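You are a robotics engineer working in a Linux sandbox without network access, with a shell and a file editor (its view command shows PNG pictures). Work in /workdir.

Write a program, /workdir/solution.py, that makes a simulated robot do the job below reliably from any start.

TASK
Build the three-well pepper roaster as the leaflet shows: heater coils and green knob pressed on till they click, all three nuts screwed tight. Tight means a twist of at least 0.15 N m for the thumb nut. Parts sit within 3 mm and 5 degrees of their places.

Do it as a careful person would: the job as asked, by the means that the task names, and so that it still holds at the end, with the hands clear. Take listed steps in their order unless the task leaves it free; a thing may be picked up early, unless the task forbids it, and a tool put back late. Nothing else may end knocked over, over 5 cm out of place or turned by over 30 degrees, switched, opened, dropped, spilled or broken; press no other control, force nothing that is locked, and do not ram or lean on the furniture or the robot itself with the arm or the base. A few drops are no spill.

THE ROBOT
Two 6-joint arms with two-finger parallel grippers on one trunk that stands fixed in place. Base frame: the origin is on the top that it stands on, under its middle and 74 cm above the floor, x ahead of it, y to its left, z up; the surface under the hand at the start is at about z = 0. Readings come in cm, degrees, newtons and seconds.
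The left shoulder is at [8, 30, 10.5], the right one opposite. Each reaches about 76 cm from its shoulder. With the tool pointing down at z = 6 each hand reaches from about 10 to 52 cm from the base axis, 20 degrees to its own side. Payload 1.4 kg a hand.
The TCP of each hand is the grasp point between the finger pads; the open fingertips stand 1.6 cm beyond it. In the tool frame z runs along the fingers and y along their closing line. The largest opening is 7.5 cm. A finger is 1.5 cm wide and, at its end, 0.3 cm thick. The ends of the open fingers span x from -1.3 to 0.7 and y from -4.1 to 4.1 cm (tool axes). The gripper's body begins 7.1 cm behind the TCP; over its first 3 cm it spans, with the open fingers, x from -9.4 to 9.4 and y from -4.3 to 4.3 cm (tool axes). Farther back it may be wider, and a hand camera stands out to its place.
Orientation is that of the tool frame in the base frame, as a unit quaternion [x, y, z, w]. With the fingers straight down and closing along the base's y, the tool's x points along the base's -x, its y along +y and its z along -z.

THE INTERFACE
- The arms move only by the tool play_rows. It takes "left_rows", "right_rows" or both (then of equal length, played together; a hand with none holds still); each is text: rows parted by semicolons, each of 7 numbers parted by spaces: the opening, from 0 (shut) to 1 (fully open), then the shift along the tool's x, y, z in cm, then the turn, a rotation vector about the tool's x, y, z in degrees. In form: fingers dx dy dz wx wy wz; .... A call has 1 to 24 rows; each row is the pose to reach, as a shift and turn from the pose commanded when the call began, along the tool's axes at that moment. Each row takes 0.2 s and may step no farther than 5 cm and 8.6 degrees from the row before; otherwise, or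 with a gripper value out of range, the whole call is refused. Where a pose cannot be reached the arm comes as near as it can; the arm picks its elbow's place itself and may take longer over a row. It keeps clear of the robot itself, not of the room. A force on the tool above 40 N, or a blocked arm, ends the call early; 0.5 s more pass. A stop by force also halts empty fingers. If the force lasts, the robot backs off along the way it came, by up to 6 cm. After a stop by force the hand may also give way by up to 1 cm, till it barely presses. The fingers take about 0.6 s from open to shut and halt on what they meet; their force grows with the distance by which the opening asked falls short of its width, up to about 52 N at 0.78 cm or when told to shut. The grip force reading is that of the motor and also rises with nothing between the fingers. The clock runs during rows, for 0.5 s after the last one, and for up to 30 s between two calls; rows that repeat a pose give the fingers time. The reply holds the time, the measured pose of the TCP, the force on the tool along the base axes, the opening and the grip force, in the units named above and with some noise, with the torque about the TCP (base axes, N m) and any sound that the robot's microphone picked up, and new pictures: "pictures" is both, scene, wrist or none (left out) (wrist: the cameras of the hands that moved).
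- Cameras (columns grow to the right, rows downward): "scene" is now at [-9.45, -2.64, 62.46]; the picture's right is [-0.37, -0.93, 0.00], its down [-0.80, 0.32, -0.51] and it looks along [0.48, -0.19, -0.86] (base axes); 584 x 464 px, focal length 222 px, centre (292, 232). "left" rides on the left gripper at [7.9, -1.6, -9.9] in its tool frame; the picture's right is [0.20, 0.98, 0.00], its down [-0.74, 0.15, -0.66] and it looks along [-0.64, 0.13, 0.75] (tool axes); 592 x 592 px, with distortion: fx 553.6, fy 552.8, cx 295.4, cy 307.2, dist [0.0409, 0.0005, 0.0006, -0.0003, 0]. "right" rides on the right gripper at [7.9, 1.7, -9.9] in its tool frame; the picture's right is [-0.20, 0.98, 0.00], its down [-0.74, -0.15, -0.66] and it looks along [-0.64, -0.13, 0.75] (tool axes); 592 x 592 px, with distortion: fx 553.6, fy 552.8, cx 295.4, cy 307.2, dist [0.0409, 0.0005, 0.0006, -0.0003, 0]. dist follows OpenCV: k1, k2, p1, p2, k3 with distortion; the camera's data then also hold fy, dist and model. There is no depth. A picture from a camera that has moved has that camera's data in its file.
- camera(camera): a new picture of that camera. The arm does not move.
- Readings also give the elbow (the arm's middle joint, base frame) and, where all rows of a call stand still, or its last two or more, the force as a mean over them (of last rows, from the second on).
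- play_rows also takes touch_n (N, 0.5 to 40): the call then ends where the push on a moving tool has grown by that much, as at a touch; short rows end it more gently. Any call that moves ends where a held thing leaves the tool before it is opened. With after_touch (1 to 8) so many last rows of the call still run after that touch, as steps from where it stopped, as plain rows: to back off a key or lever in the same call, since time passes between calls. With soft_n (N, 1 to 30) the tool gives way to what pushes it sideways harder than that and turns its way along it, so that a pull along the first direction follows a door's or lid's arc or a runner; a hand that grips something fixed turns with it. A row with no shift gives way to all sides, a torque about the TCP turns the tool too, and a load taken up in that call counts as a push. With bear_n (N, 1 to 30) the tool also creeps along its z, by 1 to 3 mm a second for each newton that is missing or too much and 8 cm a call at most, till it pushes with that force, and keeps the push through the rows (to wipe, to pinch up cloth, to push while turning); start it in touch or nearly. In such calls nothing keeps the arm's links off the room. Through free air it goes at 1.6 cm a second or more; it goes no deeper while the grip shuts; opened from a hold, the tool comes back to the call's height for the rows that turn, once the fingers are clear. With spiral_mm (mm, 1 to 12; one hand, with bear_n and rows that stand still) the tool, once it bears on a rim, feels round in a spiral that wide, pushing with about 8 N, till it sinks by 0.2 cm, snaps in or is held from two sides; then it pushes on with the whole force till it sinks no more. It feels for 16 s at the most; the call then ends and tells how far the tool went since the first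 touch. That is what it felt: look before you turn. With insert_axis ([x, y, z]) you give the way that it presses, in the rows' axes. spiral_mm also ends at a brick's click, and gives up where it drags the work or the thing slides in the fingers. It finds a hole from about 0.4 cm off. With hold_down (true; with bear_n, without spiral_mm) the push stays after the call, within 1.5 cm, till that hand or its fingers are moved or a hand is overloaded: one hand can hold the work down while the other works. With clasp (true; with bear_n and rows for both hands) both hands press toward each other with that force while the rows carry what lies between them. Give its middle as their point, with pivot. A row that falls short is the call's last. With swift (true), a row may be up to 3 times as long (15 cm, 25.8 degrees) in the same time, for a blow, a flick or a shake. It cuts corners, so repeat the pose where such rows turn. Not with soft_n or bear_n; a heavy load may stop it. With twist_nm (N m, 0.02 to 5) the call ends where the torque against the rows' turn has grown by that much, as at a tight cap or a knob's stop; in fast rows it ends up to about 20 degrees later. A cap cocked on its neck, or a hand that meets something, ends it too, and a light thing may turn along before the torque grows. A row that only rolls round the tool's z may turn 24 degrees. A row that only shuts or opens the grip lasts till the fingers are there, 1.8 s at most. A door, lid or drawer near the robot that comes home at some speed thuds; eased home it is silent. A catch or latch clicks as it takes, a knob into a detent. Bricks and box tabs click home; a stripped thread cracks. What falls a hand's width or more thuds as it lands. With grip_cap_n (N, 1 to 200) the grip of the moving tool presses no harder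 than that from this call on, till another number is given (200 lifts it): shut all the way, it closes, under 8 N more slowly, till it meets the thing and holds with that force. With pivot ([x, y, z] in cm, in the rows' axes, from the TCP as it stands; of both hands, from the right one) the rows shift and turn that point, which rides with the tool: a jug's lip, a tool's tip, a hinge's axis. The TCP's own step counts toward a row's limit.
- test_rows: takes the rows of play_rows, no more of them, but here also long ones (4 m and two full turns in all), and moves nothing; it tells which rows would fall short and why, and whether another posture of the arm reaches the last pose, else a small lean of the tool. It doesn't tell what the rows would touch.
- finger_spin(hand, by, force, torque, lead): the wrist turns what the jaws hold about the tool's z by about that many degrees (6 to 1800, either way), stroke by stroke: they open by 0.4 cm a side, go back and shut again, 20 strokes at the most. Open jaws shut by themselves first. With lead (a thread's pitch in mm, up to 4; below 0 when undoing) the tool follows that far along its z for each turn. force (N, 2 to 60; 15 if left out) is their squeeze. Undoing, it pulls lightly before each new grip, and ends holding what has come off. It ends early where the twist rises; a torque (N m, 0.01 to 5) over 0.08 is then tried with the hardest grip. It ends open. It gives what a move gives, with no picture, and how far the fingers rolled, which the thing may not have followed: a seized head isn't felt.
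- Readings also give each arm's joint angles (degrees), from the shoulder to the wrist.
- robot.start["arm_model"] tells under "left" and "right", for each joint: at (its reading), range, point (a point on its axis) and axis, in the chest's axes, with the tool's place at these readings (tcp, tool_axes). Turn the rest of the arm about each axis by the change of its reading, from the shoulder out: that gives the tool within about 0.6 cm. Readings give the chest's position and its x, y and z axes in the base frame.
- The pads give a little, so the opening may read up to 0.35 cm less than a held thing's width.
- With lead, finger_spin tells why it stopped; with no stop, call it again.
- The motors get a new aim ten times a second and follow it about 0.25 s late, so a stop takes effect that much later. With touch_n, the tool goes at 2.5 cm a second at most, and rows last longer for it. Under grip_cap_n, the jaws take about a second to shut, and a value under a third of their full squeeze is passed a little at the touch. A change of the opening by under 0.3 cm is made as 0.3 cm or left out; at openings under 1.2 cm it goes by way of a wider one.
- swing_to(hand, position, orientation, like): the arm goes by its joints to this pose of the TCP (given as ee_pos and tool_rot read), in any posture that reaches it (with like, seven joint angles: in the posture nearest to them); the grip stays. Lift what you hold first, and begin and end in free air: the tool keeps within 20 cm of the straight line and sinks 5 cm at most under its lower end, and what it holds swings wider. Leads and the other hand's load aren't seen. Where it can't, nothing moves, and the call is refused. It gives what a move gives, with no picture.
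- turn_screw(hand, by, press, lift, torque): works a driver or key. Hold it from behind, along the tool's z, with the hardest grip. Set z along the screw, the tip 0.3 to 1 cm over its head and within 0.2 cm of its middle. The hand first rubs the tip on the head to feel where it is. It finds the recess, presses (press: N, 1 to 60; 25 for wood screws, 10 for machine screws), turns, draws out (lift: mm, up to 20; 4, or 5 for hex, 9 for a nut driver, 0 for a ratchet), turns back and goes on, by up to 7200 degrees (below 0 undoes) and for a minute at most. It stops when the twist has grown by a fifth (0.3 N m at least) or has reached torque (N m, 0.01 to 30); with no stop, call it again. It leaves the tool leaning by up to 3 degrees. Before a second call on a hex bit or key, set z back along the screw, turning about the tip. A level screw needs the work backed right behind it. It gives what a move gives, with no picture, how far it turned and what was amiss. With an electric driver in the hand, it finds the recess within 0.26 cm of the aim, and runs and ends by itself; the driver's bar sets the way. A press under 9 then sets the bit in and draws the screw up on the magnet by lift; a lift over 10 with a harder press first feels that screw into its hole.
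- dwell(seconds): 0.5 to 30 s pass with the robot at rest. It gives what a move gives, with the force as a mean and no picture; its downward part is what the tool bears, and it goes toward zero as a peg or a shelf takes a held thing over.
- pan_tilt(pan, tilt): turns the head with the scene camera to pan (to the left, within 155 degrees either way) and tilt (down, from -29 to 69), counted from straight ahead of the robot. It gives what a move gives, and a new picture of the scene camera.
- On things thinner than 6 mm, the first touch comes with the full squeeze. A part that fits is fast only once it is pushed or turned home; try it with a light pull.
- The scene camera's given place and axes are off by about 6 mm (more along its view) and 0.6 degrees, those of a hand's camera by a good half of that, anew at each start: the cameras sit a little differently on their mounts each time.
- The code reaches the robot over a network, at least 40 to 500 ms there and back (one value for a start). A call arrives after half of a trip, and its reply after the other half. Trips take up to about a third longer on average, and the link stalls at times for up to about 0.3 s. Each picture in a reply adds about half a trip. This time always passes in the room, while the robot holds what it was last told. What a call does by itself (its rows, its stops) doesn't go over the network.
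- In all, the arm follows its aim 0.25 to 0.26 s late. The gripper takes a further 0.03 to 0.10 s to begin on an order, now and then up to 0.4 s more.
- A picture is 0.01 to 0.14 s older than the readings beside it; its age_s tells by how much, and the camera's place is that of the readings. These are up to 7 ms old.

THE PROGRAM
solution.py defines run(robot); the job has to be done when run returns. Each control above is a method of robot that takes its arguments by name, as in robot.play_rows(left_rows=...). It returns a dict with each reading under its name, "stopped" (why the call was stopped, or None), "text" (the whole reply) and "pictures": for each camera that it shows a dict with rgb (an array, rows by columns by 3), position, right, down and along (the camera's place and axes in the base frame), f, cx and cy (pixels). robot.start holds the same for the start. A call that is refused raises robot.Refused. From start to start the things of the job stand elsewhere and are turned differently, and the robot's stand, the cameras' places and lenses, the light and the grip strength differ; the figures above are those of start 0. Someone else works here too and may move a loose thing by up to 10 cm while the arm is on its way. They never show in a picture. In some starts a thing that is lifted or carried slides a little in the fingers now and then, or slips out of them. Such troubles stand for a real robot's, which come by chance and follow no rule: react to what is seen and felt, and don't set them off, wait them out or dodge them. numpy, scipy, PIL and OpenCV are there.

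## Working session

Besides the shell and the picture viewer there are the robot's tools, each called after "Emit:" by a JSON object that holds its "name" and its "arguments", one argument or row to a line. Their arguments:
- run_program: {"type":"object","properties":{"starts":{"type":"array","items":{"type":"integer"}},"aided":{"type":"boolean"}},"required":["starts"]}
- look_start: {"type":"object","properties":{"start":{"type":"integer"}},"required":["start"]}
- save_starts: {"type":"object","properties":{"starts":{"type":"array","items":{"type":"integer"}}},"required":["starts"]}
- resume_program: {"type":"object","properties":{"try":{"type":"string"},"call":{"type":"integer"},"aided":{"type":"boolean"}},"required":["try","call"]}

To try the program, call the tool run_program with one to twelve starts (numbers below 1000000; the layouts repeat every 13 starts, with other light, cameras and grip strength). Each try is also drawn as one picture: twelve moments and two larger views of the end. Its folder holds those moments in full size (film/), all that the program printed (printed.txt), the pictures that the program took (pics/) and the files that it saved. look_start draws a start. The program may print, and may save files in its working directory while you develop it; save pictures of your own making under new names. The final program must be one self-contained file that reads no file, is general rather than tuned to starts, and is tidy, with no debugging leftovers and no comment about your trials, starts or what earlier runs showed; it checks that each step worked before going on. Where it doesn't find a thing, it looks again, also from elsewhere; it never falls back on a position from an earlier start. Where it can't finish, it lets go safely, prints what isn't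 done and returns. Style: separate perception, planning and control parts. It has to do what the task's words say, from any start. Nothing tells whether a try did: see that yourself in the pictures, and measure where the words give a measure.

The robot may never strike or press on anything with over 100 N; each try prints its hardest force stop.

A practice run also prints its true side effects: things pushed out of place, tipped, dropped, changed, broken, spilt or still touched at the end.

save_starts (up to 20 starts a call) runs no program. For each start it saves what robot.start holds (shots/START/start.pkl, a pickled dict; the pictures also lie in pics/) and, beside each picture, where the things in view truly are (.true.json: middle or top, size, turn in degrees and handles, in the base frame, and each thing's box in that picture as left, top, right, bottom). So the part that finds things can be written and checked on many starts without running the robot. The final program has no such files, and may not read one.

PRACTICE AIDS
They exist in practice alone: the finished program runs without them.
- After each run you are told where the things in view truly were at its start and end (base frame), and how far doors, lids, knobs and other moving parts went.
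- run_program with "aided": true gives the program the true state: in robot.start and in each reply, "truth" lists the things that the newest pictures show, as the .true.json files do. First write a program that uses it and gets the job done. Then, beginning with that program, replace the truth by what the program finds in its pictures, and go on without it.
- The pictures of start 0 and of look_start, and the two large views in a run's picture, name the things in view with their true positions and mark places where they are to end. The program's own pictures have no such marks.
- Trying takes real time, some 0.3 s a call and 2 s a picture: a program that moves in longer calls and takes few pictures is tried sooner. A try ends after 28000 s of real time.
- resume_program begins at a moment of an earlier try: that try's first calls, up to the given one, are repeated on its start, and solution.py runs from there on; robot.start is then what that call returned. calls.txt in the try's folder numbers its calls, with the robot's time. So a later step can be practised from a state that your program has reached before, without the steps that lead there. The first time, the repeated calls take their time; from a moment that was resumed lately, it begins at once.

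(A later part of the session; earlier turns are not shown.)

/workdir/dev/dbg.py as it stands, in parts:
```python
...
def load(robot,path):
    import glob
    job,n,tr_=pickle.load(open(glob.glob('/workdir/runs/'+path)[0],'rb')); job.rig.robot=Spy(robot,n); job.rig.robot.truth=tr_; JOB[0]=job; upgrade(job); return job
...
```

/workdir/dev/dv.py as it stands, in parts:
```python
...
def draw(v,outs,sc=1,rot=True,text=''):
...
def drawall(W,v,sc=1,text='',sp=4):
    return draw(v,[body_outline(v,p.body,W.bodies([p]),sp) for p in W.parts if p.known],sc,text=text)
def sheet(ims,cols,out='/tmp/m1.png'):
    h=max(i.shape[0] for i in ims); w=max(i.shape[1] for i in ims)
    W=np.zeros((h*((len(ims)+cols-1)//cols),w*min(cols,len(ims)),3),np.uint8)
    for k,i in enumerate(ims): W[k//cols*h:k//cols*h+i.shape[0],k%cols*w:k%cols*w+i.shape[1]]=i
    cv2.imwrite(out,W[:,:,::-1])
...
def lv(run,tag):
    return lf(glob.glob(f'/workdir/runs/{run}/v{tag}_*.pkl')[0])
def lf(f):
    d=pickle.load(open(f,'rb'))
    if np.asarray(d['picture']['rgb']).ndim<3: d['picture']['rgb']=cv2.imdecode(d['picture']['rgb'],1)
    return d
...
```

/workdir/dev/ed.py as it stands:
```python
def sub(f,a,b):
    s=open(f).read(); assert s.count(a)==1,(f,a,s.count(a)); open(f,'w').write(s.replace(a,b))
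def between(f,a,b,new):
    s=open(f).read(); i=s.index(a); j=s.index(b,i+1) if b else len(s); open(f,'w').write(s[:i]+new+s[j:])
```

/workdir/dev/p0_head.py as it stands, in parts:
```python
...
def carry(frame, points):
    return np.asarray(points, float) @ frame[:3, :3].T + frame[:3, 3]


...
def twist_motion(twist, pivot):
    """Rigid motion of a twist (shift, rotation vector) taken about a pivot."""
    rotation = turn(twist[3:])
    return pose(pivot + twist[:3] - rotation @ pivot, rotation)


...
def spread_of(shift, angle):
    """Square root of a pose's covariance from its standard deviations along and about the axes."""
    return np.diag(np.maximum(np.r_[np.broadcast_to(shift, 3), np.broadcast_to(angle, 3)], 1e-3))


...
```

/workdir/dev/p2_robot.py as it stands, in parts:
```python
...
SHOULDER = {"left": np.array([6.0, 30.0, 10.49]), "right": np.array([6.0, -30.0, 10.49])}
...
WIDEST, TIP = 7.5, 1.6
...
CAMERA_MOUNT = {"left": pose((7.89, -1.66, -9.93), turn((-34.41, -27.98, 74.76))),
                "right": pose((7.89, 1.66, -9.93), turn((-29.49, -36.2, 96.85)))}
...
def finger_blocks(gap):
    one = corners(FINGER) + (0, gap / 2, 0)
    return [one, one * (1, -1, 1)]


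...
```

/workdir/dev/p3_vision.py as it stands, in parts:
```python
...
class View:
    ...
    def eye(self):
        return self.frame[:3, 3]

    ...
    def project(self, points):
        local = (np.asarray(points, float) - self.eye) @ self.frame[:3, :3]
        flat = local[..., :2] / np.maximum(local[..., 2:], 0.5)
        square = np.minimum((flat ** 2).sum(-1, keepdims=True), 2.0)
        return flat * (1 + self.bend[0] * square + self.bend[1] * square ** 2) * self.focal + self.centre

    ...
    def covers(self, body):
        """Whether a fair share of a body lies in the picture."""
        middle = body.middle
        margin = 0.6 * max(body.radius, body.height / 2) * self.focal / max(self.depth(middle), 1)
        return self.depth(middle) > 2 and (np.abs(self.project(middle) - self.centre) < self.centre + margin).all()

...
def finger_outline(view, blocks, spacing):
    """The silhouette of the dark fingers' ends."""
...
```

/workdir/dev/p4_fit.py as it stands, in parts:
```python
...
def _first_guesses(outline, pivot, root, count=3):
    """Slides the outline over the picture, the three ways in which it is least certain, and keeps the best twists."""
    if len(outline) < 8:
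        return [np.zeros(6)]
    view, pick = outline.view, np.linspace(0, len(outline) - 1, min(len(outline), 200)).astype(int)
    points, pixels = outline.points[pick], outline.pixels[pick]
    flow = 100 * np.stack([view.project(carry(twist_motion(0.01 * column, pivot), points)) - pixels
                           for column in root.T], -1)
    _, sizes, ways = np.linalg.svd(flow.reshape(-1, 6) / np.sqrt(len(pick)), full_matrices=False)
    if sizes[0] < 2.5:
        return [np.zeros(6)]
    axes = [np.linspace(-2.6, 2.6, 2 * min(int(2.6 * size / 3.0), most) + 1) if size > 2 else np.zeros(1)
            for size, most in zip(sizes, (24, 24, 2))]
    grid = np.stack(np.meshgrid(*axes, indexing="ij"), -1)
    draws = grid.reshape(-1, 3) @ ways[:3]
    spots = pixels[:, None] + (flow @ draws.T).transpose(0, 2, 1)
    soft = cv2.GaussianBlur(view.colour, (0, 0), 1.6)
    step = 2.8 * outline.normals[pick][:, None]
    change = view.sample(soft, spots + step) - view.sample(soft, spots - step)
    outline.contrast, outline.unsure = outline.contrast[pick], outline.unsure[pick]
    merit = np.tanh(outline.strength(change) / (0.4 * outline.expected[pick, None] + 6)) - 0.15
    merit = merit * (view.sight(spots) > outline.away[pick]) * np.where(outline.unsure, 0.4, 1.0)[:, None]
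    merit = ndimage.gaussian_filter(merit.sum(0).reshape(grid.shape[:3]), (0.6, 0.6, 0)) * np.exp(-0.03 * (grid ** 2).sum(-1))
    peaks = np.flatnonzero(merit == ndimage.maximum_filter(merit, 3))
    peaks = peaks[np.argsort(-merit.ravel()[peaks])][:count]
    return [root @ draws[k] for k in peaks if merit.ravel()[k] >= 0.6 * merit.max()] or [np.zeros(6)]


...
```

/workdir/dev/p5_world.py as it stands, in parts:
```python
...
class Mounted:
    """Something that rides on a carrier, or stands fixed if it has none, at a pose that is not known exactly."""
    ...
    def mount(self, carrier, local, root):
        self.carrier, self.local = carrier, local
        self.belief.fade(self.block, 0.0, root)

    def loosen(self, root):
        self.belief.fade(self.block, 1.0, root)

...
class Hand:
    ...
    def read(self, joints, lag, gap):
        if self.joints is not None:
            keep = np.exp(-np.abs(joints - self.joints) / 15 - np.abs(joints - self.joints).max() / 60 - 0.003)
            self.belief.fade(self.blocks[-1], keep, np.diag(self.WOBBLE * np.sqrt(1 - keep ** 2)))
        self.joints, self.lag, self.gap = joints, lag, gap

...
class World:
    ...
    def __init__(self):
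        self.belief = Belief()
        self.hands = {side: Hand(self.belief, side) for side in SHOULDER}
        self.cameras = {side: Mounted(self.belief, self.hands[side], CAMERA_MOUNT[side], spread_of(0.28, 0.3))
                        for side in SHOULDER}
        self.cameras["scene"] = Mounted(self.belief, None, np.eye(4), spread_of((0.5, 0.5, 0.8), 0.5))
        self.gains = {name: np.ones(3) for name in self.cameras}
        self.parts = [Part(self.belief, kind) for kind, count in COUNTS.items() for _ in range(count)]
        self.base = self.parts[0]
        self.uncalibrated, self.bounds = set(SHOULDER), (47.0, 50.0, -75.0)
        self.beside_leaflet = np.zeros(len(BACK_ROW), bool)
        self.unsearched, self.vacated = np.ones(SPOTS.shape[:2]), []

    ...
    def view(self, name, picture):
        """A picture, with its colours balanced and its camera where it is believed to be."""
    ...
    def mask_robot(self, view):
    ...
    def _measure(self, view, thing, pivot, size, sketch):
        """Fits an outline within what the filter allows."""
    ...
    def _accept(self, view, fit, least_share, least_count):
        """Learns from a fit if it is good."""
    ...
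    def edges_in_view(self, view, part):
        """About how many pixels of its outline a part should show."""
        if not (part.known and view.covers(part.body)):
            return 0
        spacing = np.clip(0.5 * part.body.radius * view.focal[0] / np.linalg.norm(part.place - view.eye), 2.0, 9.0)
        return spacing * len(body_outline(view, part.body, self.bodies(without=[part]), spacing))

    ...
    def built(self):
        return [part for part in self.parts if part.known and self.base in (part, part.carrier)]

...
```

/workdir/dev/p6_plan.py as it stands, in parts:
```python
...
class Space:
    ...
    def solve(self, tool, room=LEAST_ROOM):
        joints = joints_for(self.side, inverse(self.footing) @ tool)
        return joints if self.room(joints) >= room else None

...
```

View /tmp/m1.png

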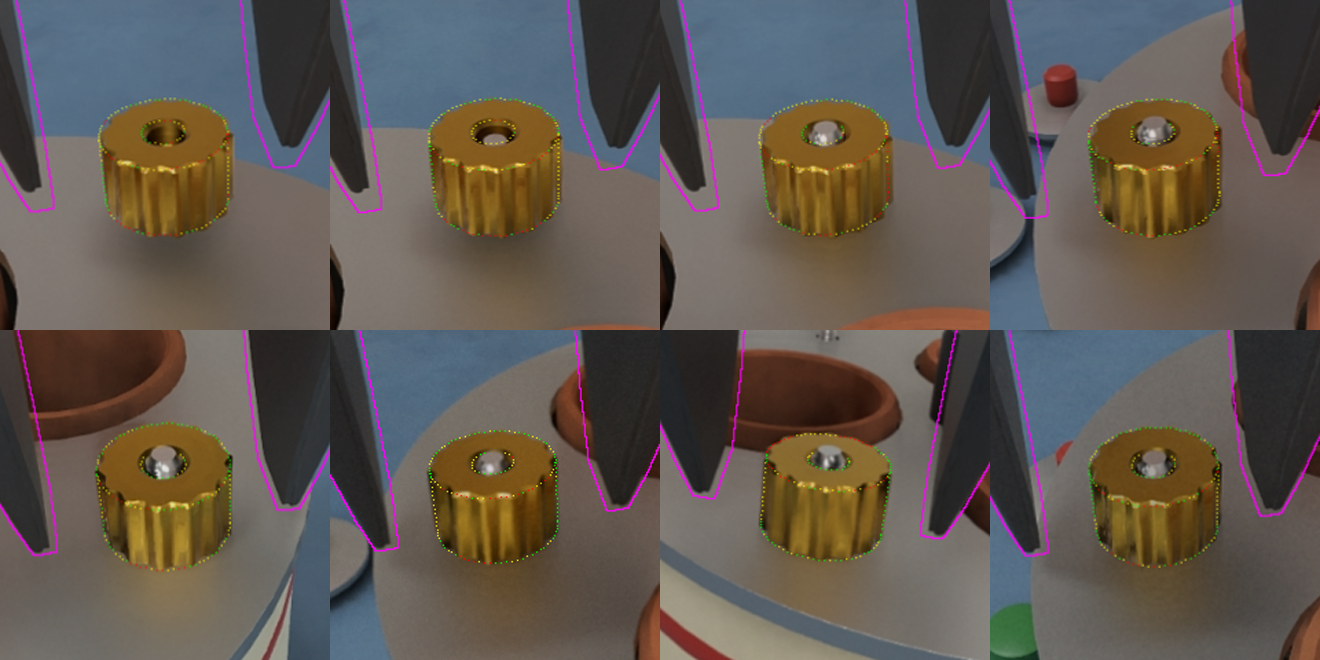

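```bash
cd /workdir/dev; cat > t19.py <<'E'
from dv import *
sys.modules['solmod']=sys.modules['dv']
def fingerfit(d,loose=True):
    W=d['world']; n=d['name']; v=W.view(n,d['picture']); hand=W.hands[n]; before=W.cameras[n].relative
    tips=carry(hand.frame,[(0,s*hand.gap/2,TIP) for s in (-1,1)]); p0=v.project(tips)
    if loose: W.cameras[n].loosen(spread_of(0.2,0.2))
    frame, blocks = hand.frame, finger_blocks(hand.gap)
    f=W._measure(v,hand,frame[:3,3],4.0,lambda m,c,_: finger_outline(v,[carry(m@frame,b) for b in blocks],5*c)); W._accept(v,f,0.0,0)
    tips=carry(hand.frame,[(0,s*hand.gap/2,TIP) for s in (-1,1)])
    return '%.2f/%d'%(f.share,f.count),(v.project(tips)-p0).mean(0)
if __name__=='__main__':
  for run in sorted(glob.glob('/workdir/runs/'+sys.argv[1])):
    for side in ('right','left'):
        fs=sorted(glob.glob(run+'/v*_%s.pkl'%side),key=lambda f:int(os.path.basename(f)[1:].split('_')[0])); o=''
        ds=[lf(f) for f in fs[:2]+fs[2::max(1,len(fs)//8)]]; ds=[d for d in ds if not any(p.carrier is d['world'].hands[side] and p.known for p in d['world'].parts)]
        for d in ds[:7]: s,e=fingerfit(d); o+=' %s%s(%.0f,%.0f)'%('U'*(side in d['world'].uncalibrated),s,*e)
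        print(run[-7:],side[0],o)
E
python t19.py '031*'
```

```text
start13 r  0.83/159(-0,-0) 0.69/133(0,-0) 0.83/158(-0,-0) 0.83/159(1,-0) 0.73/145(-0,-1) 0.77/150(-0,-1) 0.71/143(-1,-1)
start13 l  0.88/173(-0,-0) 0.57/112(0,-0)
start14 r  U0.44/85(-23,7) U0.33/64(3,5) U0.74/140(-14,-4) U0.71/137(-2,8) U0.60/119(-2,10) U0.66/131(-1,11) U0.59/121(-1,11)
start14 l  0.85/165(-0,0) 0.60/116(0,0) 0.78/154(0,0) 0.61/119(1,0) 0.56/110(-0,1) 0.88/174(-1,1) 0.81/159(-1,1)
start15 r  0.77/149(0,0) 0.88/169(0,0) 0.72/140(0,-0) 0.59/113(0,-1) 0.81/159(-0,-0)
start15 l  0.88/171(-1,0) 0.57/111(-0,0)
start17 r  0.84/163(-0,-0) 0.77/151(0,-0) 0.64/126(-1,-0) 0.76/152(-0,0) 0.71/142(-1,0) 0.70/140(-1,0)
start17 l  0.76/150(0,-0) 0.67/131(0,-0) 0.68/131(0,-0) 0.86/169(0,-0) 0.65/132(0,-0)
start19 r  0.85/166(-0,-0) 0.81/158(-0,-0) 0.68/133(0,-0) 0.79/154(0,-0) 0.70/136(-0,-0) 0.66/130(-0,-0) 0.62/123(-0,-1)
start19 l  0.73/140(-0,0) 0.64/124(-0,-0) 0.61/117(0,-0) 0.55/106(-0,0) 0.84/159(-1,0) 0.91/176(-1,0) 0.81/158(-1,0)
start20 r  0.75/145(0,-0) 0.70/137(0,-0) 0.76/148(0,-0) 0.63/124(0,-1) 0.81/186(-1,-0) 0.59/117(-0,-0) 0.63/124(-0,-0)
start20 l  0.92/179(-0,-0) 0.76/148(-0,-0) 0.68/134(0,-0) 0.54/106(0,1) 0.65/127(0,-0) 0.70/136(0,0)
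start21 r  0.89/173(0,-0) 0.65/127(0,-0) 0.70/139(-0,0) 0.65/129(-0,0) 0.73/143(-0,1) 0.54/106(0,1) 0.68/135(0,1)
start21 l  U0.44/86(-7,-1) U0.60/116(-7,-3) 0.91/176(-0,-0) 0.90/175(-0,0)
start22 r  0.85/165(0,0) 0.66/129(0,0) 0.90/176(0,0) 0.63/122(1,0) 0.60/119(0,1) 0.75/150(-0,1) 0.62/124(-1,1)
start22 l  0.90/176(-0,-0) 0.62/121(-0,-0)
start23 r  0.79/155(0,0) 0.80/157(0,0) 0.78/153(0,0) 0.81/159(1,0)
start23 l  0.80/154(-0,-0) 0.59/113(-0,-0) 0.81/156(-0,-0) 0.70/136(0,0) 0.81/156(-0,0) 0.72/144(0,0)
start24 r  0.89/169(0,-0) 0.75/143(0,-0) 0.81/161(-0,0) 0.57/111(0,1)
start24 l  0.65/127(0,0) 0.71/138(-1,-0) 0.62/122(-0,0) 0.83/162(0,-0) 0.78/177(1,0) 0.71/143(1,-0) 0.49/98(1,-0)
```

```bash
cd /workdir/dev; python - <<'E'
from dv import *
ims=[]
for run,side,k in [('031_start14','right',0),('031_start14','right',1),('031_start14','right',2),('031_start21','left',0),('031_start21','left',1),('031_start19','left',0)]:
    f=sorted(glob.glob('/workdir/runs/%s/v*_%s.pkl'%(run,side)),key=lambda f:int(os.path.basename(f)[1:].split('_')[0]))[k]; d=lf(f); W=d['world']; v=W.view(side,d['picture']); hand=W.hands[side]
    frame, blocks = hand.frame, finger_blocks(hand.gap)
    fit=W._measure(v,hand,frame[:3,3],4.0,lambda m,c,_: finger_outline(v,[carry(m@frame,b) for b in blocks],5*c))
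    print(f[-22:],fit.share,fit.twist,fit.twist@np.linalg.solve(fit.expected,fit.twist),np.sqrt(np.diag(fit.expected)),W.gains[side])
    o=finger_outline(v,[carry(twist_motion(fit.twist,frame[:3,3])@frame,b) for b in blocks],5)
    ims.append(cv2.resize(draw(v,[o],1),(440,440),interpolation=cv2.INTER_AREA))
sheet(ims,3)
E
```

```text
start14/v001_right.pkl 0.4294370558931199 [-0.1  -0.55  0.27 -0.31  0.13 -0.01] 5.199706984634112 [0.29 0.29 0.28 0.37 0.37 0.37] [0.94 0.9  0.9 ]
start14/v012_right.pkl 0.3140399443727034 [-0.08 -0.1   0.09  0.05 -0.24 -0.32] 1.4738005200945967 [0.29 0.29 0.28 0.37 0.37 0.37] [0.68 0.7  0.71]
start14/v018_right.pkl 0.4093449012135052 [-0.52  0.42  0.18  0.23  0.18  0.1 ] 6.632046694071974 [0.27 0.27 0.26 0.37 0.37 0.37] [0.96 0.94 0.92]
_start21/v000_left.pkl 0.4368329698795841 [-0.17 -0.2   0.25 -0.08  0.08  0.04] 1.6859607470652753 [0.29 0.29 0.28 0.37 0.37 0.37] [1.   0.93 0.91]
_start21/v007_left.pkl 0.5962721379810973 [-0.08 -0.06  0.31 -0.18  0.07  0.02] 1.5977623990521022 [0.29 0.29 0.28 0.37 0.37 0.37] [0.83 0.77 0.74]
_start19/v000_left.pkl 0.7265533171419003 [-0.   -0.    0.    0.04  0.16 -0.06] 0.2895030015208182 [0.04 0.04 0.05 0.33 0.34 0.33] [0.97 0.96 1.02]
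```

View /tmp/m1.png

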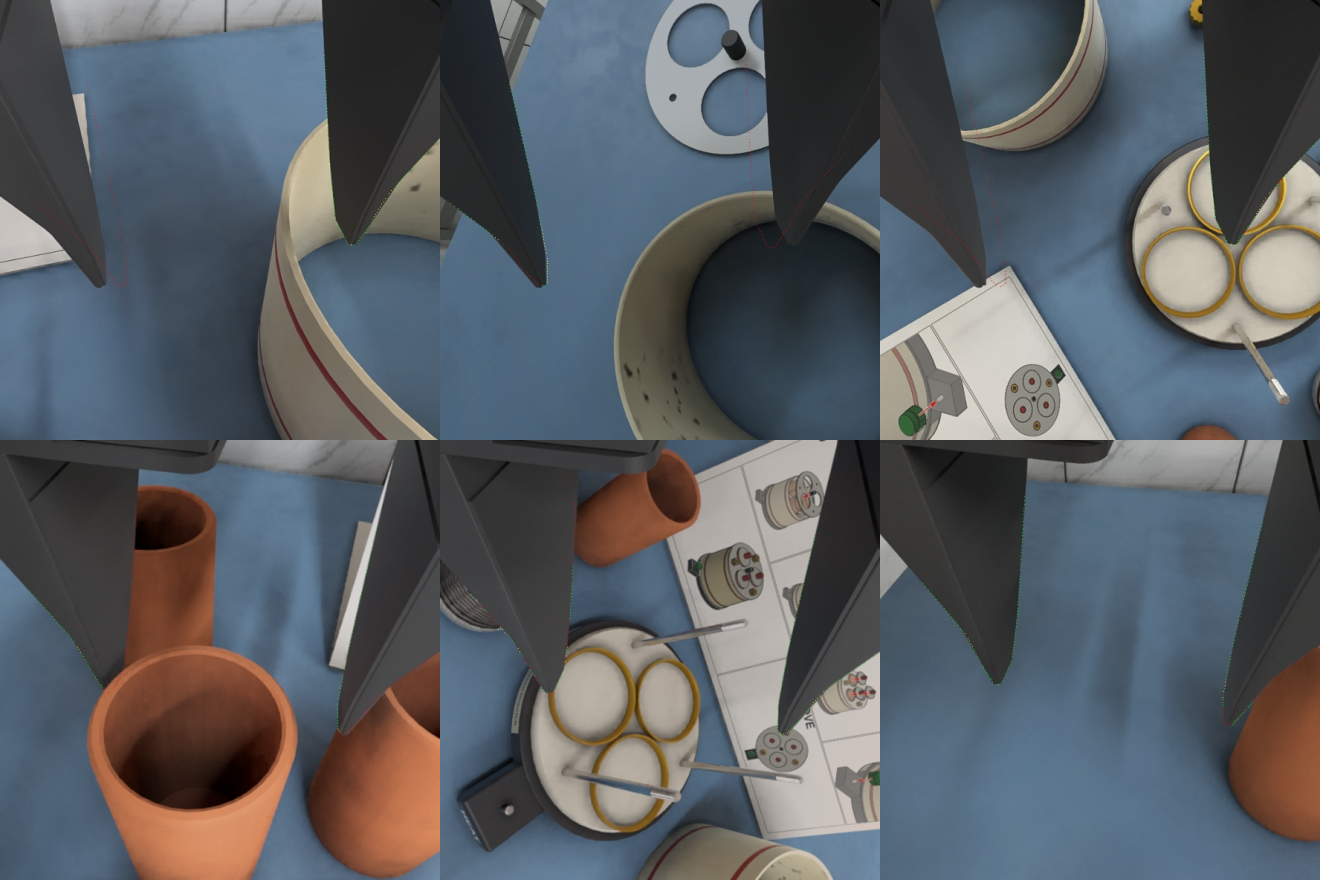

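```bash
cd /workdir/dev; cat > /tmp/k3.py <<'E'
import sys; sys.path.insert(0,'/workdir/dev')
from dv import *
sys.modules['solmod']=sys.modules['dv']
R=[]
for run in sorted(glob.glob('/workdir/runs/031*')+glob.glob('/workdir/runs/028*')):
    fs=glob.glob(run+'/ck_end.pkl')
    if not fs: continue
    W=pickle.load(open(fs[0],'rb'))[0].world
    o=[W.belief.mean[W.cameras[s].block] for s in ('left','right','scene')]; R.append(o); print(run[-11:],*o)
print(np.sqrt((np.array(R)**2).mean(0)))
for run,side in [('031_start14','right')]:
  for f in sorted(glob.glob('/workdir/runs/%s/v*_%s.pkl'%(run,side)),key=lambda f:int(os.path.basename(f)[1:].split('_')[0]))[:4]:
   for sz in (0.28,0.5,0.7):
    d=lf(f); W=d['world']; W.cameras[side].mount(W.hands[side],CAMERA_MOUNT[side],spread_of((0.3,0.3,sz),0.3)); v=W.view(side,d['picture']); hand=W.hands[side]
    frame, blocks = hand.frame, finger_blocks(hand.gap)
    fit=W._measure(v,hand,frame[:3,3],4.0,lambda m,c,_: finger_outline(v,[carry(m@frame,b) for b in blocks],5*c)); W._accept(v,fit,0,0)
    print(f[-14:],sz,'%.2f'%fit.share,W.belief.mean[W.cameras[side].block])
E
python /tmp/k3.py
```

```text
/028_start0 [-0.23  0.08  0.26 -0.15 -0.14  0.04] [ 0.15 -0.07  0.35  0.2   0.24 -0.2 ] [-0.46 -0.15 -0.96 -0.35  0.33  0.1 ]
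/028_start1 [ 0.29 -0.14 -0.35 -0.18  0.03 -0.06] [-0.02 -0.18  0.83 -0.37  0.03 -0.04] [ 0.16 -0.04 -0.72 -0.18 -0.11  0.44]
028_start10 [-0.07 -0.13  0.3  -0.02 -0.39 -0.04] [-0.04 -0.21 -0.11  0.06  0.49 -0.02] [ 0.17 -0.24 -2.24  0.05 -0.06  0.28]
028_start11 [-0.22  0.02 -0.49  0.01 -0.02  0.16] [ 0.17 -0.07 -0.3  -0.32  0.09 -0.13] [ 0.51  0.    0.34  0.21 -0.61  0.26]
028_start12 [ 0.29 -0.2  -0.43 -0.17 -0.15 -0.16] [ 0.1  -0.28 -0.27  0.15  0.16 -0.2 ] [-0.04  0.54  0.3   0.7   0.25  0.83]
/028_start2 [ 0.17  0.04  0.46  0.09 -0.19  0.04] [-0.29 -0.15  0.61  0.02  0.21 -0.31] [ 0.    0.34  0.28 -0.21 -0.28 -0.47]
/028_start4 [ 0.07 -0.23  0.77 -0.14 -0.46 -0.24] [-0.18 -0.7  -0.28 -0.27  0.05  0.11] [-0.18  0.02 -0.5  -0.38  0.73 -0.39]
/028_start6 [-0.13 -0.08  0.31 -0.26 -0.11  0.09] [-0.01  0.14  0.84  0.08  0.27 -0.13] [-0.68 -0.27  0.53 -0.08  0.52  0.42]
/028_start7 [ 0.14  0.22  0.31  0.05 -0.06 -0.01] [ 0.24 -0.06  0.22 -0.28  0.13 -0.34] [-0.23 -0.33 -0.24 -0.26 -0.02 -0.08]
/028_start8 [ 0.19  0.01 -0.24 -0.48 -0.22  0.13] [-0.05 -0.26  0.26 -0.45 -0.01 -0.19] [-0.24  0.02 -1.17  0.09  0.41  0.02]
/028_start9 [-0.13 -0.05 -0.18 -0.21 -0.06 -0.05] [-0.04 -0.11 -0.19 -0.3  -0.05 -0.14] [-0.5   0.02  1.35 -0.2   0.33 -0.68]
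031_start13 [ 0.22 -0.12 -0.15 -0.11  0.03  0.12] [-0.06  0.16  1.03 -0.19  0.51  0.22] [-0.62 -0.21  0.12 -0.38  0.21 -0.15]
031_start14 [-0.07 -0.21  0.33  0.07 -0.2   0.13] [ 0.23 -0.05  0.8  -0.16  0.05 -0.06] [-0.21 -0.31  0.26 -0.17  0.63 -0.32]
031_start15 [ 0.14 -0.48  0.46 -0.1   0.08  0.37] [-0.45 -0.2  -0.12  0.2   0.15 -0.03] [-0.04 -0.22  1.27 -0.65  0.15 -0.17]
031_start17 [-0.17 -0.14 -0.2   0.11  0.03  0.04] [ 0.09 -0.22  0.42 -0.18  0.32  0.09] [-0.1  -0.09 -0.67 -0.73 -0.11  0.17]
031_start19 [ 0.4  -0.23  0.06 -0.12 -0.09 -0.16] [ 0.04  0.06  0.17 -0.07  0.34 -0.08] [-0.68 -0.31  0.12  0.23  0.36  0.15]
031_start20 [-0.02 -0.04 -0.21 -0.08  0.13  0.03] [ 0.08  0.01 -0.38 -0.34 -0.   -0.28] [ 0.02 -0.16  0.19 -0.17 -0.1  -0.49]
031_start21 [ 0.2   0.02  0.16 -0.11 -0.12 -0.02] [-0.03 -0.35  0.05 -0.25  0.08 -0.18] [-0.05 -0.41 -0.15 -0.78  0.63 -0.17]
031_start22 [ 0.07  0.12  0.4  -0.19  0.02 -0.01] [-0.04 -0.59  0.23 -0.21  0.01  0.12] [-0.13 -0.74  0.56 -0.33 -0.01 -0.14]
031_start23 [ 0.06  0.04  0.71 -0.17 -0.12  0.1 ] [ 0.06 -0.23  0.55  0.23  0.26 -0.23] [ 0.31 -0.48 -0.55 -0.65 -0.42  0.32]
031_start24 [-0.06 -0.24  0.05 -0.15  0.17 -0.12] [-0.24  0.1   0.45 -0.08 -0.03 -0.11] [-0.06 -0.71 -0.54 -0.68  0.15 -0.41]
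[[0.19 0.17 0.37 0.17 0.18 0.13]
 [0.17 0.26 0.48 0.24 0.22 0.18]
 [0.34 0.34 0.81 0.43 0.37 0.37]]
v001_right.pkl 0.28 0.43 [ 0.52 -0.2   0.18 -0.03  0.19  0.14]
v001_right.pkl 0.5 0.76 [ 0.22 -0.35  1.25 -0.12  0.1  -0.16]
v001_right.pkl 0.7 0.44 [ 0.37 -0.24  0.69 -0.01  0.17  0.06]
v012_right.pkl 0.28 0.31 [-0.07 -0.13  0.04 -0.03 -0.02 -0.25]
v012_right.pkl 0.5 0.72 [ 0.22 -0.37  1.27 -0.15  0.09 -0.18]
v012_right.pkl 0.7 0.72 [ 0.22 -0.37  1.28 -0.15  0.09 -0.18]
v018_right.pkl 0.28 0.40 [ 0.53 -0.19  0.16 -0.03  0.19  0.15]
v018_right.pkl 0.5 0.74 [ 0.21 -0.36  1.26 -0.17  0.12 -0.16]
v018_right.pkl 0.7 0.43 [ 0.33 -0.25  0.88  0.    0.15  0.08]
v026_right.pkl 0.28 0.39 [ 0.49 -0.2   0.27 -0.05  0.2   0.14]
v026_right.pkl 0.5 0.80 [ 0.2  -0.36  1.27 -0.16  0.14 -0.22]
v026_right.pkl 0.7 0.81 [ 0.2  -0.36  1.27 -0.16  0.15 -0.23]
```

```bash
cd /workdir/dev; cat > /tmp/e.py <<'E'
import sys; sys.path.insert(0,'/workdir/dev')
from ed import *
sub('p5_world.py','''        self.cameras = {side: Mounted(self.belief, self.hands[side], CAMERA_MOUNT[side], spread_of(0.28, 0.3))
                        for side in SHOULDER}
        self.cameras["scene"] = Mounted(self.belief, None, np.eye(4), spread_of((0.5, 0.5, 0.8), 0.5))''','''        self.cameras = {side: Mounted(self.belief, hand, CAMERA_MOUNT[side], spread_of((0.28, 0.28, 0.6), 0.3))
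                        for side, hand in self.hands.items()}
        self.cameras["scene"] = Mounted(self.belief, None, np.eye(4), spread_of((0.5, 0.5, 1.0), 0.5))''')
sub('p3_vision.py','''    axes = [np.linspace(-2.6, 2.6, 2 * min(int(2.6 * size / 3.0), most) + 1) if size > 2 else np.zeros(1)
            for size, most in zip(sizes, (24, 24, 2))]
''','''    steps = [min(int(2.6 * size / 3.0), 24) if size > 2 else 0 for size in sizes[:3]]
    steps[2] = min(steps[2], max(2, 1000 // (1 + steps[0] * steps[1])))
    axes = [np.linspace(-2.6, 2.6, 2 * count + 1) if count else np.zeros(1) for count in steps]
''')
E
python /tmp/e.py; python /tmp/k3.py | tail -12; for s in 14 17 19 24; do grep -B9 "^the base is not" ../runs/031_start$s/log.txt | grep -v "ease\|CHECK" | cut -c1-110 | sed "s/^/$s/"; done
```

```text
v001_right.pkl 0.28 0.43 [ 0.52 -0.2   0.18 -0.03  0.19  0.14]
v001_right.pkl 0.5 0.76 [ 0.22 -0.35  1.25 -0.12  0.1  -0.16]
v001_right.pkl 0.7 0.44 [ 0.37 -0.24  0.69 -0.01  0.17  0.06]
v012_right.pkl 0.28 0.31 [-0.07 -0.13  0.04 -0.03 -0.02 -0.25]
v012_right.pkl 0.5 0.72 [ 0.22 -0.37  1.27 -0.15  0.09 -0.18]
v012_right.pkl 0.7 0.72 [ 0.22 -0.37  1.28 -0.15  0.09 -0.18]
v018_right.pkl 0.28 0.40 [ 0.53 -0.19  0.16 -0.03  0.19  0.15]
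v018_right.pkl 0.5 0.74 [ 0.21 -0.36  1.26 -0.17  0.12 -0.16]
v018_right.pkl 0.7 0.43 [ 0.33 -0.25  0.88  0.    0.15  0.08]
v026_right.pkl 0.28 0.39 [ 0.49 -0.2   0.27 -0.05  0.2   0.14]
v026_right.pkl 0.5 0.80 [ 0.2  -0.36  1.27 -0.16  0.14 -0.22]
v026_right.pkl 0.7 0.81 [ 0.2  -0.36  1.27 -0.16  0.15 -0.23]
14     898_right knob 0.88/57 [ 0.01 -0.04  0.04 -0.16 -0.    0.01]
14  [898] picked gap 2.52 [ 0.03 -0.01  0.2   0.09  0.52 -0.07]
14     900_right shell 0.85/184 [-0.07 -0.01 -0.04 -0.09  0.08  0.03]
14     900_right nut 0.45/50 [-0.03  0.02  0.01  0.01  0.01 -0.02]
14     900_right base 0.31/14! [ 0.    0.03 -0.   -0.01 -0.01  0.72]
14     900_right knob 0.65/42 [ 0.02 -0.01  0.03 -0.1  -0.17 -0.  ]
14     903_right base 0.09/3! [-0.01  0.02 -0.01  0.04  0.03  0.02]
14  [903 t=2542] recover [(2.52, [19.0, -14.3, 6.8])]
14the base is not where it was
14--
14     907_scene lid 0.62/22 [ 0.1  -0.03 -0.19 -0.19 -0.1  -0.1 ]
14     907_scene lid 0.67/24 [ 0.21 -0.03 -0.26 -0.13  0.06  0.11]
14     910_right shell 0.70/154 [-0.1  -0.04 -0.02 -0.09  0.03 -0.06]
14     910_right nut 0.58/65 [ 0.01  0.06  0.02 -0.02  0.08 -0.47]
14     910_right base 0.42/23! [-0.01  0.04  0.   -0.01 -0.01  1.16]
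14     910_right knob 0.66/42 [ 0.01 -0.01  0.03 -0.11 -0.16 -0.  ]
14     913_right base 0.06/2! [-0.01  0.01 -0.    0.02  0.02  0.03]
14  [913 t=2574] recover [(2.52, [19.2, -14.2, 6.5])]
14the base is not where it was
17     952_left base 0.45/24! [ 0.02  0.02 -0.   -0.01 -0.02 -0.33]
17     952_left knob 0.39/25 [ 0.01  0.    0.01  0.02 -0.06  0.  ]
17     955_left shell 0.81/311 [-0.01  0.01 -0.    0.02  0.07 -0.  ]
17     955_left base 0.13/4! [-0. -0.  0. -0.  0. -0.]
17     955_left knob 0.34/21! [-0.   -0.    0.   -0.01  0.01 -0.  ]
17     957_left base 0.12/4! [ 0.01  0.01  0.    0.01 -0.01  0.  ]
17  [957 t=2598] recover [(2.6, [20.9, 4.6, 5.7])]
17the base is not where it was
17--
17     961_scene nut 0.88/32 [ 0.   -0.03  0.08 -0.21  0.74  0.09]
17     964_left shell 0.91/144 [ 0.18  0.17  0.03  0.2  -0.1   0.23]
17     964_left nut 0.55/49 [ 0.04  0.03 -0.02 -0.02  0.08 -0.21]
17     964_left base 0.45/25 [ 0.02 -0.   -0.   -0.04 -0.03  0.12]
17     964_left knob 0.46/29 [ 0.01  0.01  0.01  0.04 -0.08  0.  ]
17     968_left base 0.14/5! [-0.03 -0.03  0.   -0.05  0.03 -0.05]
17  [968 t=2632] recover [(2.6, [20.7, 4.9, 6.0])]
17the base is not where it was
19     854_right shell 0.82/219 [ 0.01 -0.1  -0.03 -0.24  0.18 -0.07]
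19     854_right base 0.07/1! [-0.    0.   -0.    0.01  0.01  0.  ]
19     854_right knob 0.51/33 [-0.    0.    0.    0.03  0.05  0.  ]
19     857_right base 0.09/2! [-0.01  0.01 -0.    0.01  0.02  0.01]
19  [857 t=2680] recover [(2.54, [19.0, -14.6, 5.7])]
19the base is not where it was
24  [868] picked gap 2.52 [-0.03  0.02 -0.09 -0.11 -0.38  0.16]
24     870_left shell 0.82/153 [-0.01  0.3  -0.01  0.45 -0.02  0.21]
24     870_left nut 0.54/56 [ 0.04  0.02 -0.01 -0.01  0.05 -0.  ]
24     870_left base 0.42/20! [ 0.01  0.    0.    0.03 -0.02 -0.05]
24     870_left knob 0.38/24 [ 0.01  0.01  0.01  0.04 -0.06 -0.  ]
24     874_left base 0.17/7! [ 0.01 -0.01  0.01 -0.01 -0.02  0.  ]
24  [874 t=2430] recover [(2.52, [20.9, 5.3, 6.2])]
24the base is not where it was
24--
24     878_scene nut 0.81/21 [ 0.16  0.02 -0.18 -0.19  0.55 -0.01]
24     881_left shell 0.84/113 [ 0.17  0.13  0.05  0.15 -0.14  0.14]
24     881_left nut 0.52/58 [ 0.06  0.05 -0.02 -0.03  0.16 -0.37]
24     881_left base 0.43/23! [ 0.02  0.   -0.01 -0.09  0.01  0.26]
24     881_left knob 0.42/25 [ 0.01  0.01  0.02  0.08 -0.09  0.  ]
24     885_left base 0.12/5! [-0.   -0.02  0.   -0.02 -0.   -0.03]
24  [885 t=2465] recover [(2.52, [20.6, 5.7, 6.1])]
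24the base is not where it wasTraceback (most recent call last):
  File "/tmp/e.py", line 8, in <module>
    sub('p3_vision.py','''    axes = [np.linspace(-2.6, 2.6, 2 * min(int(2.6 * size / 3.0), most) + 1) if size > 2 else np.zeros(1)
    ~~~^^^^^^^^^^^^^^^^^^^^^^^^^^^^^^^^^^^^^^^^^^^^^^^^^^^^^^^^^^^^^^^^^^^^^^^^^^^^^^^^^^^^^^^^^^^^^^^^^^^^^^^^^^^^^^^^^^^^^^^^^^^^
                for size, most in zip(sizes, (24, 24, 2))]
                ^^^^^^^^^^^^^^^^^^^^^^^^^^^^^^^^^^^^^^^^^^
    ...<2 lines>...
        axes = [np.linspace(-2.6, 2.6, 2 * count + 1) if count else np.zeros(1) for count in steps]
        ^^^^^^^^^^^^^^^^^^^^^^^^^^^^^^^^^^^^^^^^^^^^^^^^^^^^^^^^^^^^^^^^^^^^^^^^^^^^^^^^^^^^^^^^^^^
    ''')
    ^^^^
  File "/workdir/dev/ed.py", line 2, in sub
    s=open(f).read(); assert s.count(a)==1,(f,a,s.count(a)); open(f,'w').write(s.replace(a,b))
                             ^^^^^^^^^^^^^
AssertionError: ('p3_vision.py', '    axes = [np.linspace(-2.6, 2.6, 2 * min(int(2.6 * size / 3.0), most) + 1) if size > 2 else np.zeros(1)\n            for size, most in zip(sizes, (24, 24, 2))]\n', 0)
```

```bash
cd /workdir/dev; python - <<'E'
from ed import *
sub('p4_fit.py' if '(24, 24, 2)' in open('p4_fit.py').read() else 'p3_vision.py','''    axes = [np.linspace(-2.6, 2.6, 2 * min(int(2.6 * size / 3.0), most) + 1) if size > 2 else np.zeros(1)
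            for size, most in zip(sizes, (24, 24, 2))]
''','''    steps = [min(int(2.6 * size / 3.0), 24) if size > 2 else 0 for size in sizes[:3]]
    steps[2] = min(steps[2], max(2, 1000 // (1 + steps[0] * steps[1])))
    axes = [np.linspace(-2.6, 2.6, 2 * count + 1) if count else np.zeros(1) for count in steps]
''')
E
python /tmp/k3.py | tail -12; python - <<'E'
from dv import *
ims=[]
for run,tag in [('031_start14','900'),('031_start14','903'),('031_start17','955'),('031_start17','957'),('031_start19','857'),('031_start24','874')]:
    d=lv(run,tag); W=d['world']; v=W.view(d['name'],d['picture']); W.mask_robot(v)
    print(run,tag,[(p.kind,round(W.edges_in_view(v,p))) for p in W.built() if W.edges_in_view(v,p)>0],[(p.kind,bool(v.covers(p.body))) for p in W.built() if p.kind=='shell'])
    ims.append(cv2.resize(drawall(W,v,1,tag,3),(440,440),interpolation=cv2.INTER_AREA))
sheet(ims,3)
E
```

```text
v001_right.pkl 0.28 0.43 [ 0.52 -0.2   0.19 -0.03  0.19  0.14]
v001_right.pkl 0.5 0.76 [ 0.22 -0.35  1.25 -0.12  0.1  -0.16]
v001_right.pkl 0.7 0.76 [ 0.22 -0.35  1.26 -0.12  0.1  -0.16]
v012_right.pkl 0.28 0.31 [-0.07 -0.13  0.04 -0.03 -0.02 -0.25]
v012_right.pkl 0.5 0.72 [ 0.22 -0.37  1.27 -0.15  0.09 -0.18]
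v012_right.pkl 0.7 0.72 [ 0.22 -0.37  1.28 -0.14  0.1  -0.19]
v018_right.pkl 0.28 0.40 [ 0.53 -0.19  0.16 -0.03  0.19  0.15]
v018_right.pkl 0.5 0.74 [ 0.21 -0.36  1.26 -0.17  0.12 -0.16]
v018_right.pkl 0.7 0.74 [ 0.22 -0.36  1.26 -0.17  0.12 -0.17]
v026_right.pkl 0.28 0.39 [ 0.49 -0.2   0.26 -0.05  0.2   0.14]
v026_right.pkl 0.5 0.80 [ 0.2  -0.36  1.27 -0.16  0.14 -0.22]
v026_right.pkl 0.7 0.81 [ 0.2  -0.36  1.27 -0.15  0.15 -0.24]
031_start14 900 [('base', 198), ('shell', 864), ('nut', 549)] [('shell', True)]
031_start14 903 [('base', 198)] [('shell', False)]
031_start17 955 [('base', 198), ('shell', 1908)] [('shell', True)]
031_start17 957 [('base', 198)] [('shell', False)]
031_start19 857 [('base', 162)] [('shell', False)]
031_start24 874 [('base', 207)] [('shell', False)]
```

View /tmp/m1.png

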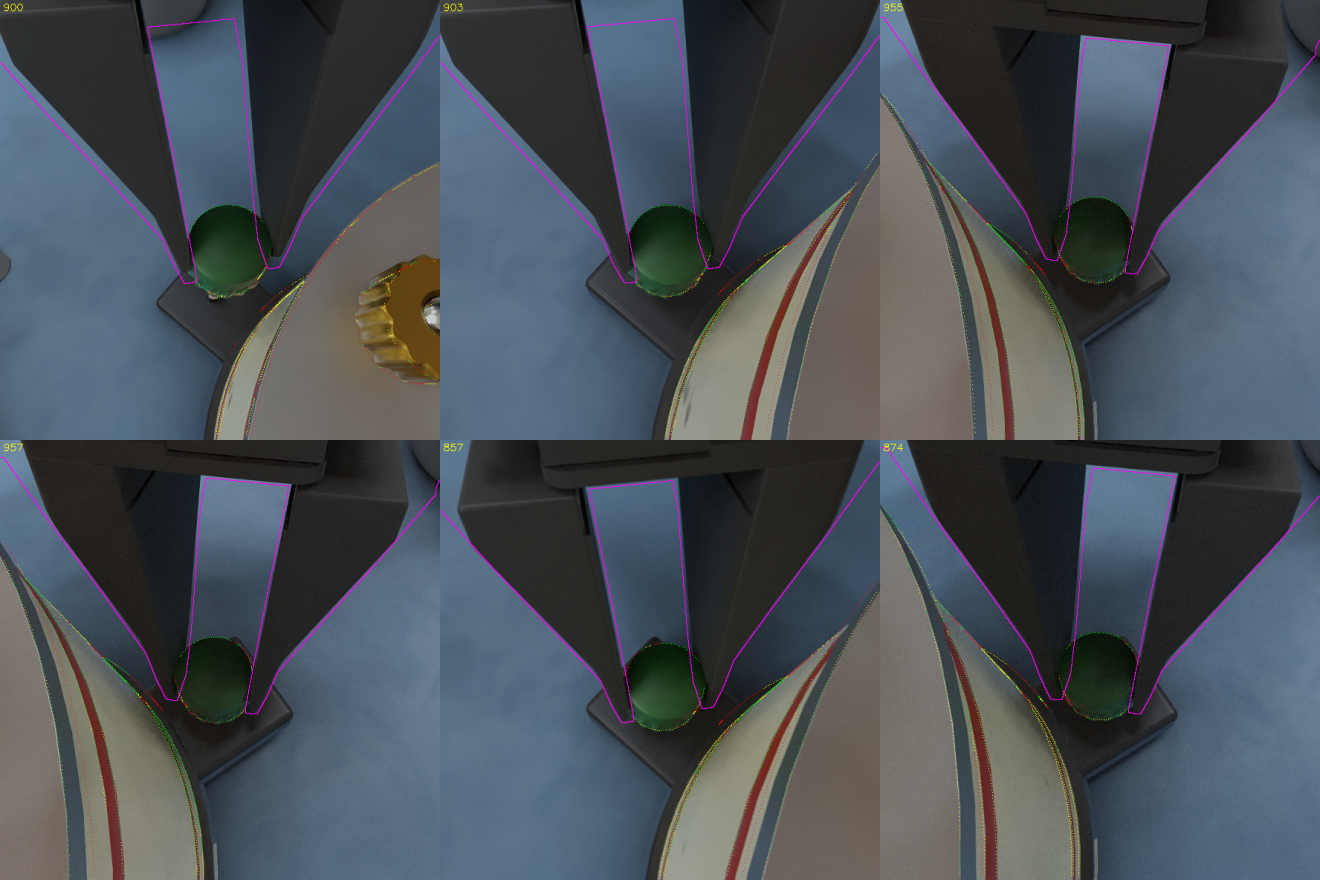

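```bash
cd /workdir/dev && ls && wc -l p[0-9]_*.py && grep -n "covers\|edges_in_view" p[0-9]_*.py && cat mk.sh
```

```text
ba.py
bak
col.py
dbg.py
dv.py
e1.py
e2.py
e3.py
e4.py
e5.py
e6.py
ed.py
g1.py
g2.py
g3.py
g4.py
g4b.py
g5.py
g6.py
g7.py
g8.py
g8a.py
geo.py
kin0.py
lib0.py
mk.sh
mont.py
old
p0_head.py
p1_shapes.py
p2_robot.py
p3_vision.py
p4_fit.py
p5_world.py
p6_plan.py
p7_control.py
p8_job.py
s1.py
sc.py
sf.py
sl.py
sp.py
sr.py
sv.py
t1.py
t10.py
t11.py
t12.py
t13.py
t14.py
t15.py
t16.py
t17.py
t18.py
t19.py
t2.py
t3.py
t4.py
t5.py
t6.py
t7.py
t8.py
t9.py
vis0.py
x1.py
x2.py
x3.py
x4.py
x5.py
x6.py
x7.py
   119 p0_head.py
    95 p1_shapes.py
   151 p2_robot.py
   267 p3_vision.py
   191 p4_fit.py
   412 p5_world.py
   505 p6_plan.py
   257 p7_control.py
   474 p8_job.py
  2471 total
p3_vision.py:74:    def covers(self, body):
p5_world.py:264:    def edges_in_view(self, view, part):
p5_world.py:266:        if not (part.known and view.covers(part.body)):
p5_world.py:276:        edges, fits = {part: self.edges_in_view(view, part) for part in parts}, {}
p8_job.py:82:        outer = max(self.world.built(), key=lambda part: self.world.edges_in_view(view, part))
#!/bin/bash
cd /workdir/dev; cat p[0-9]_*.py dbg.py "$@" > ../solution.py; python -m py_compile ../solution.py
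```

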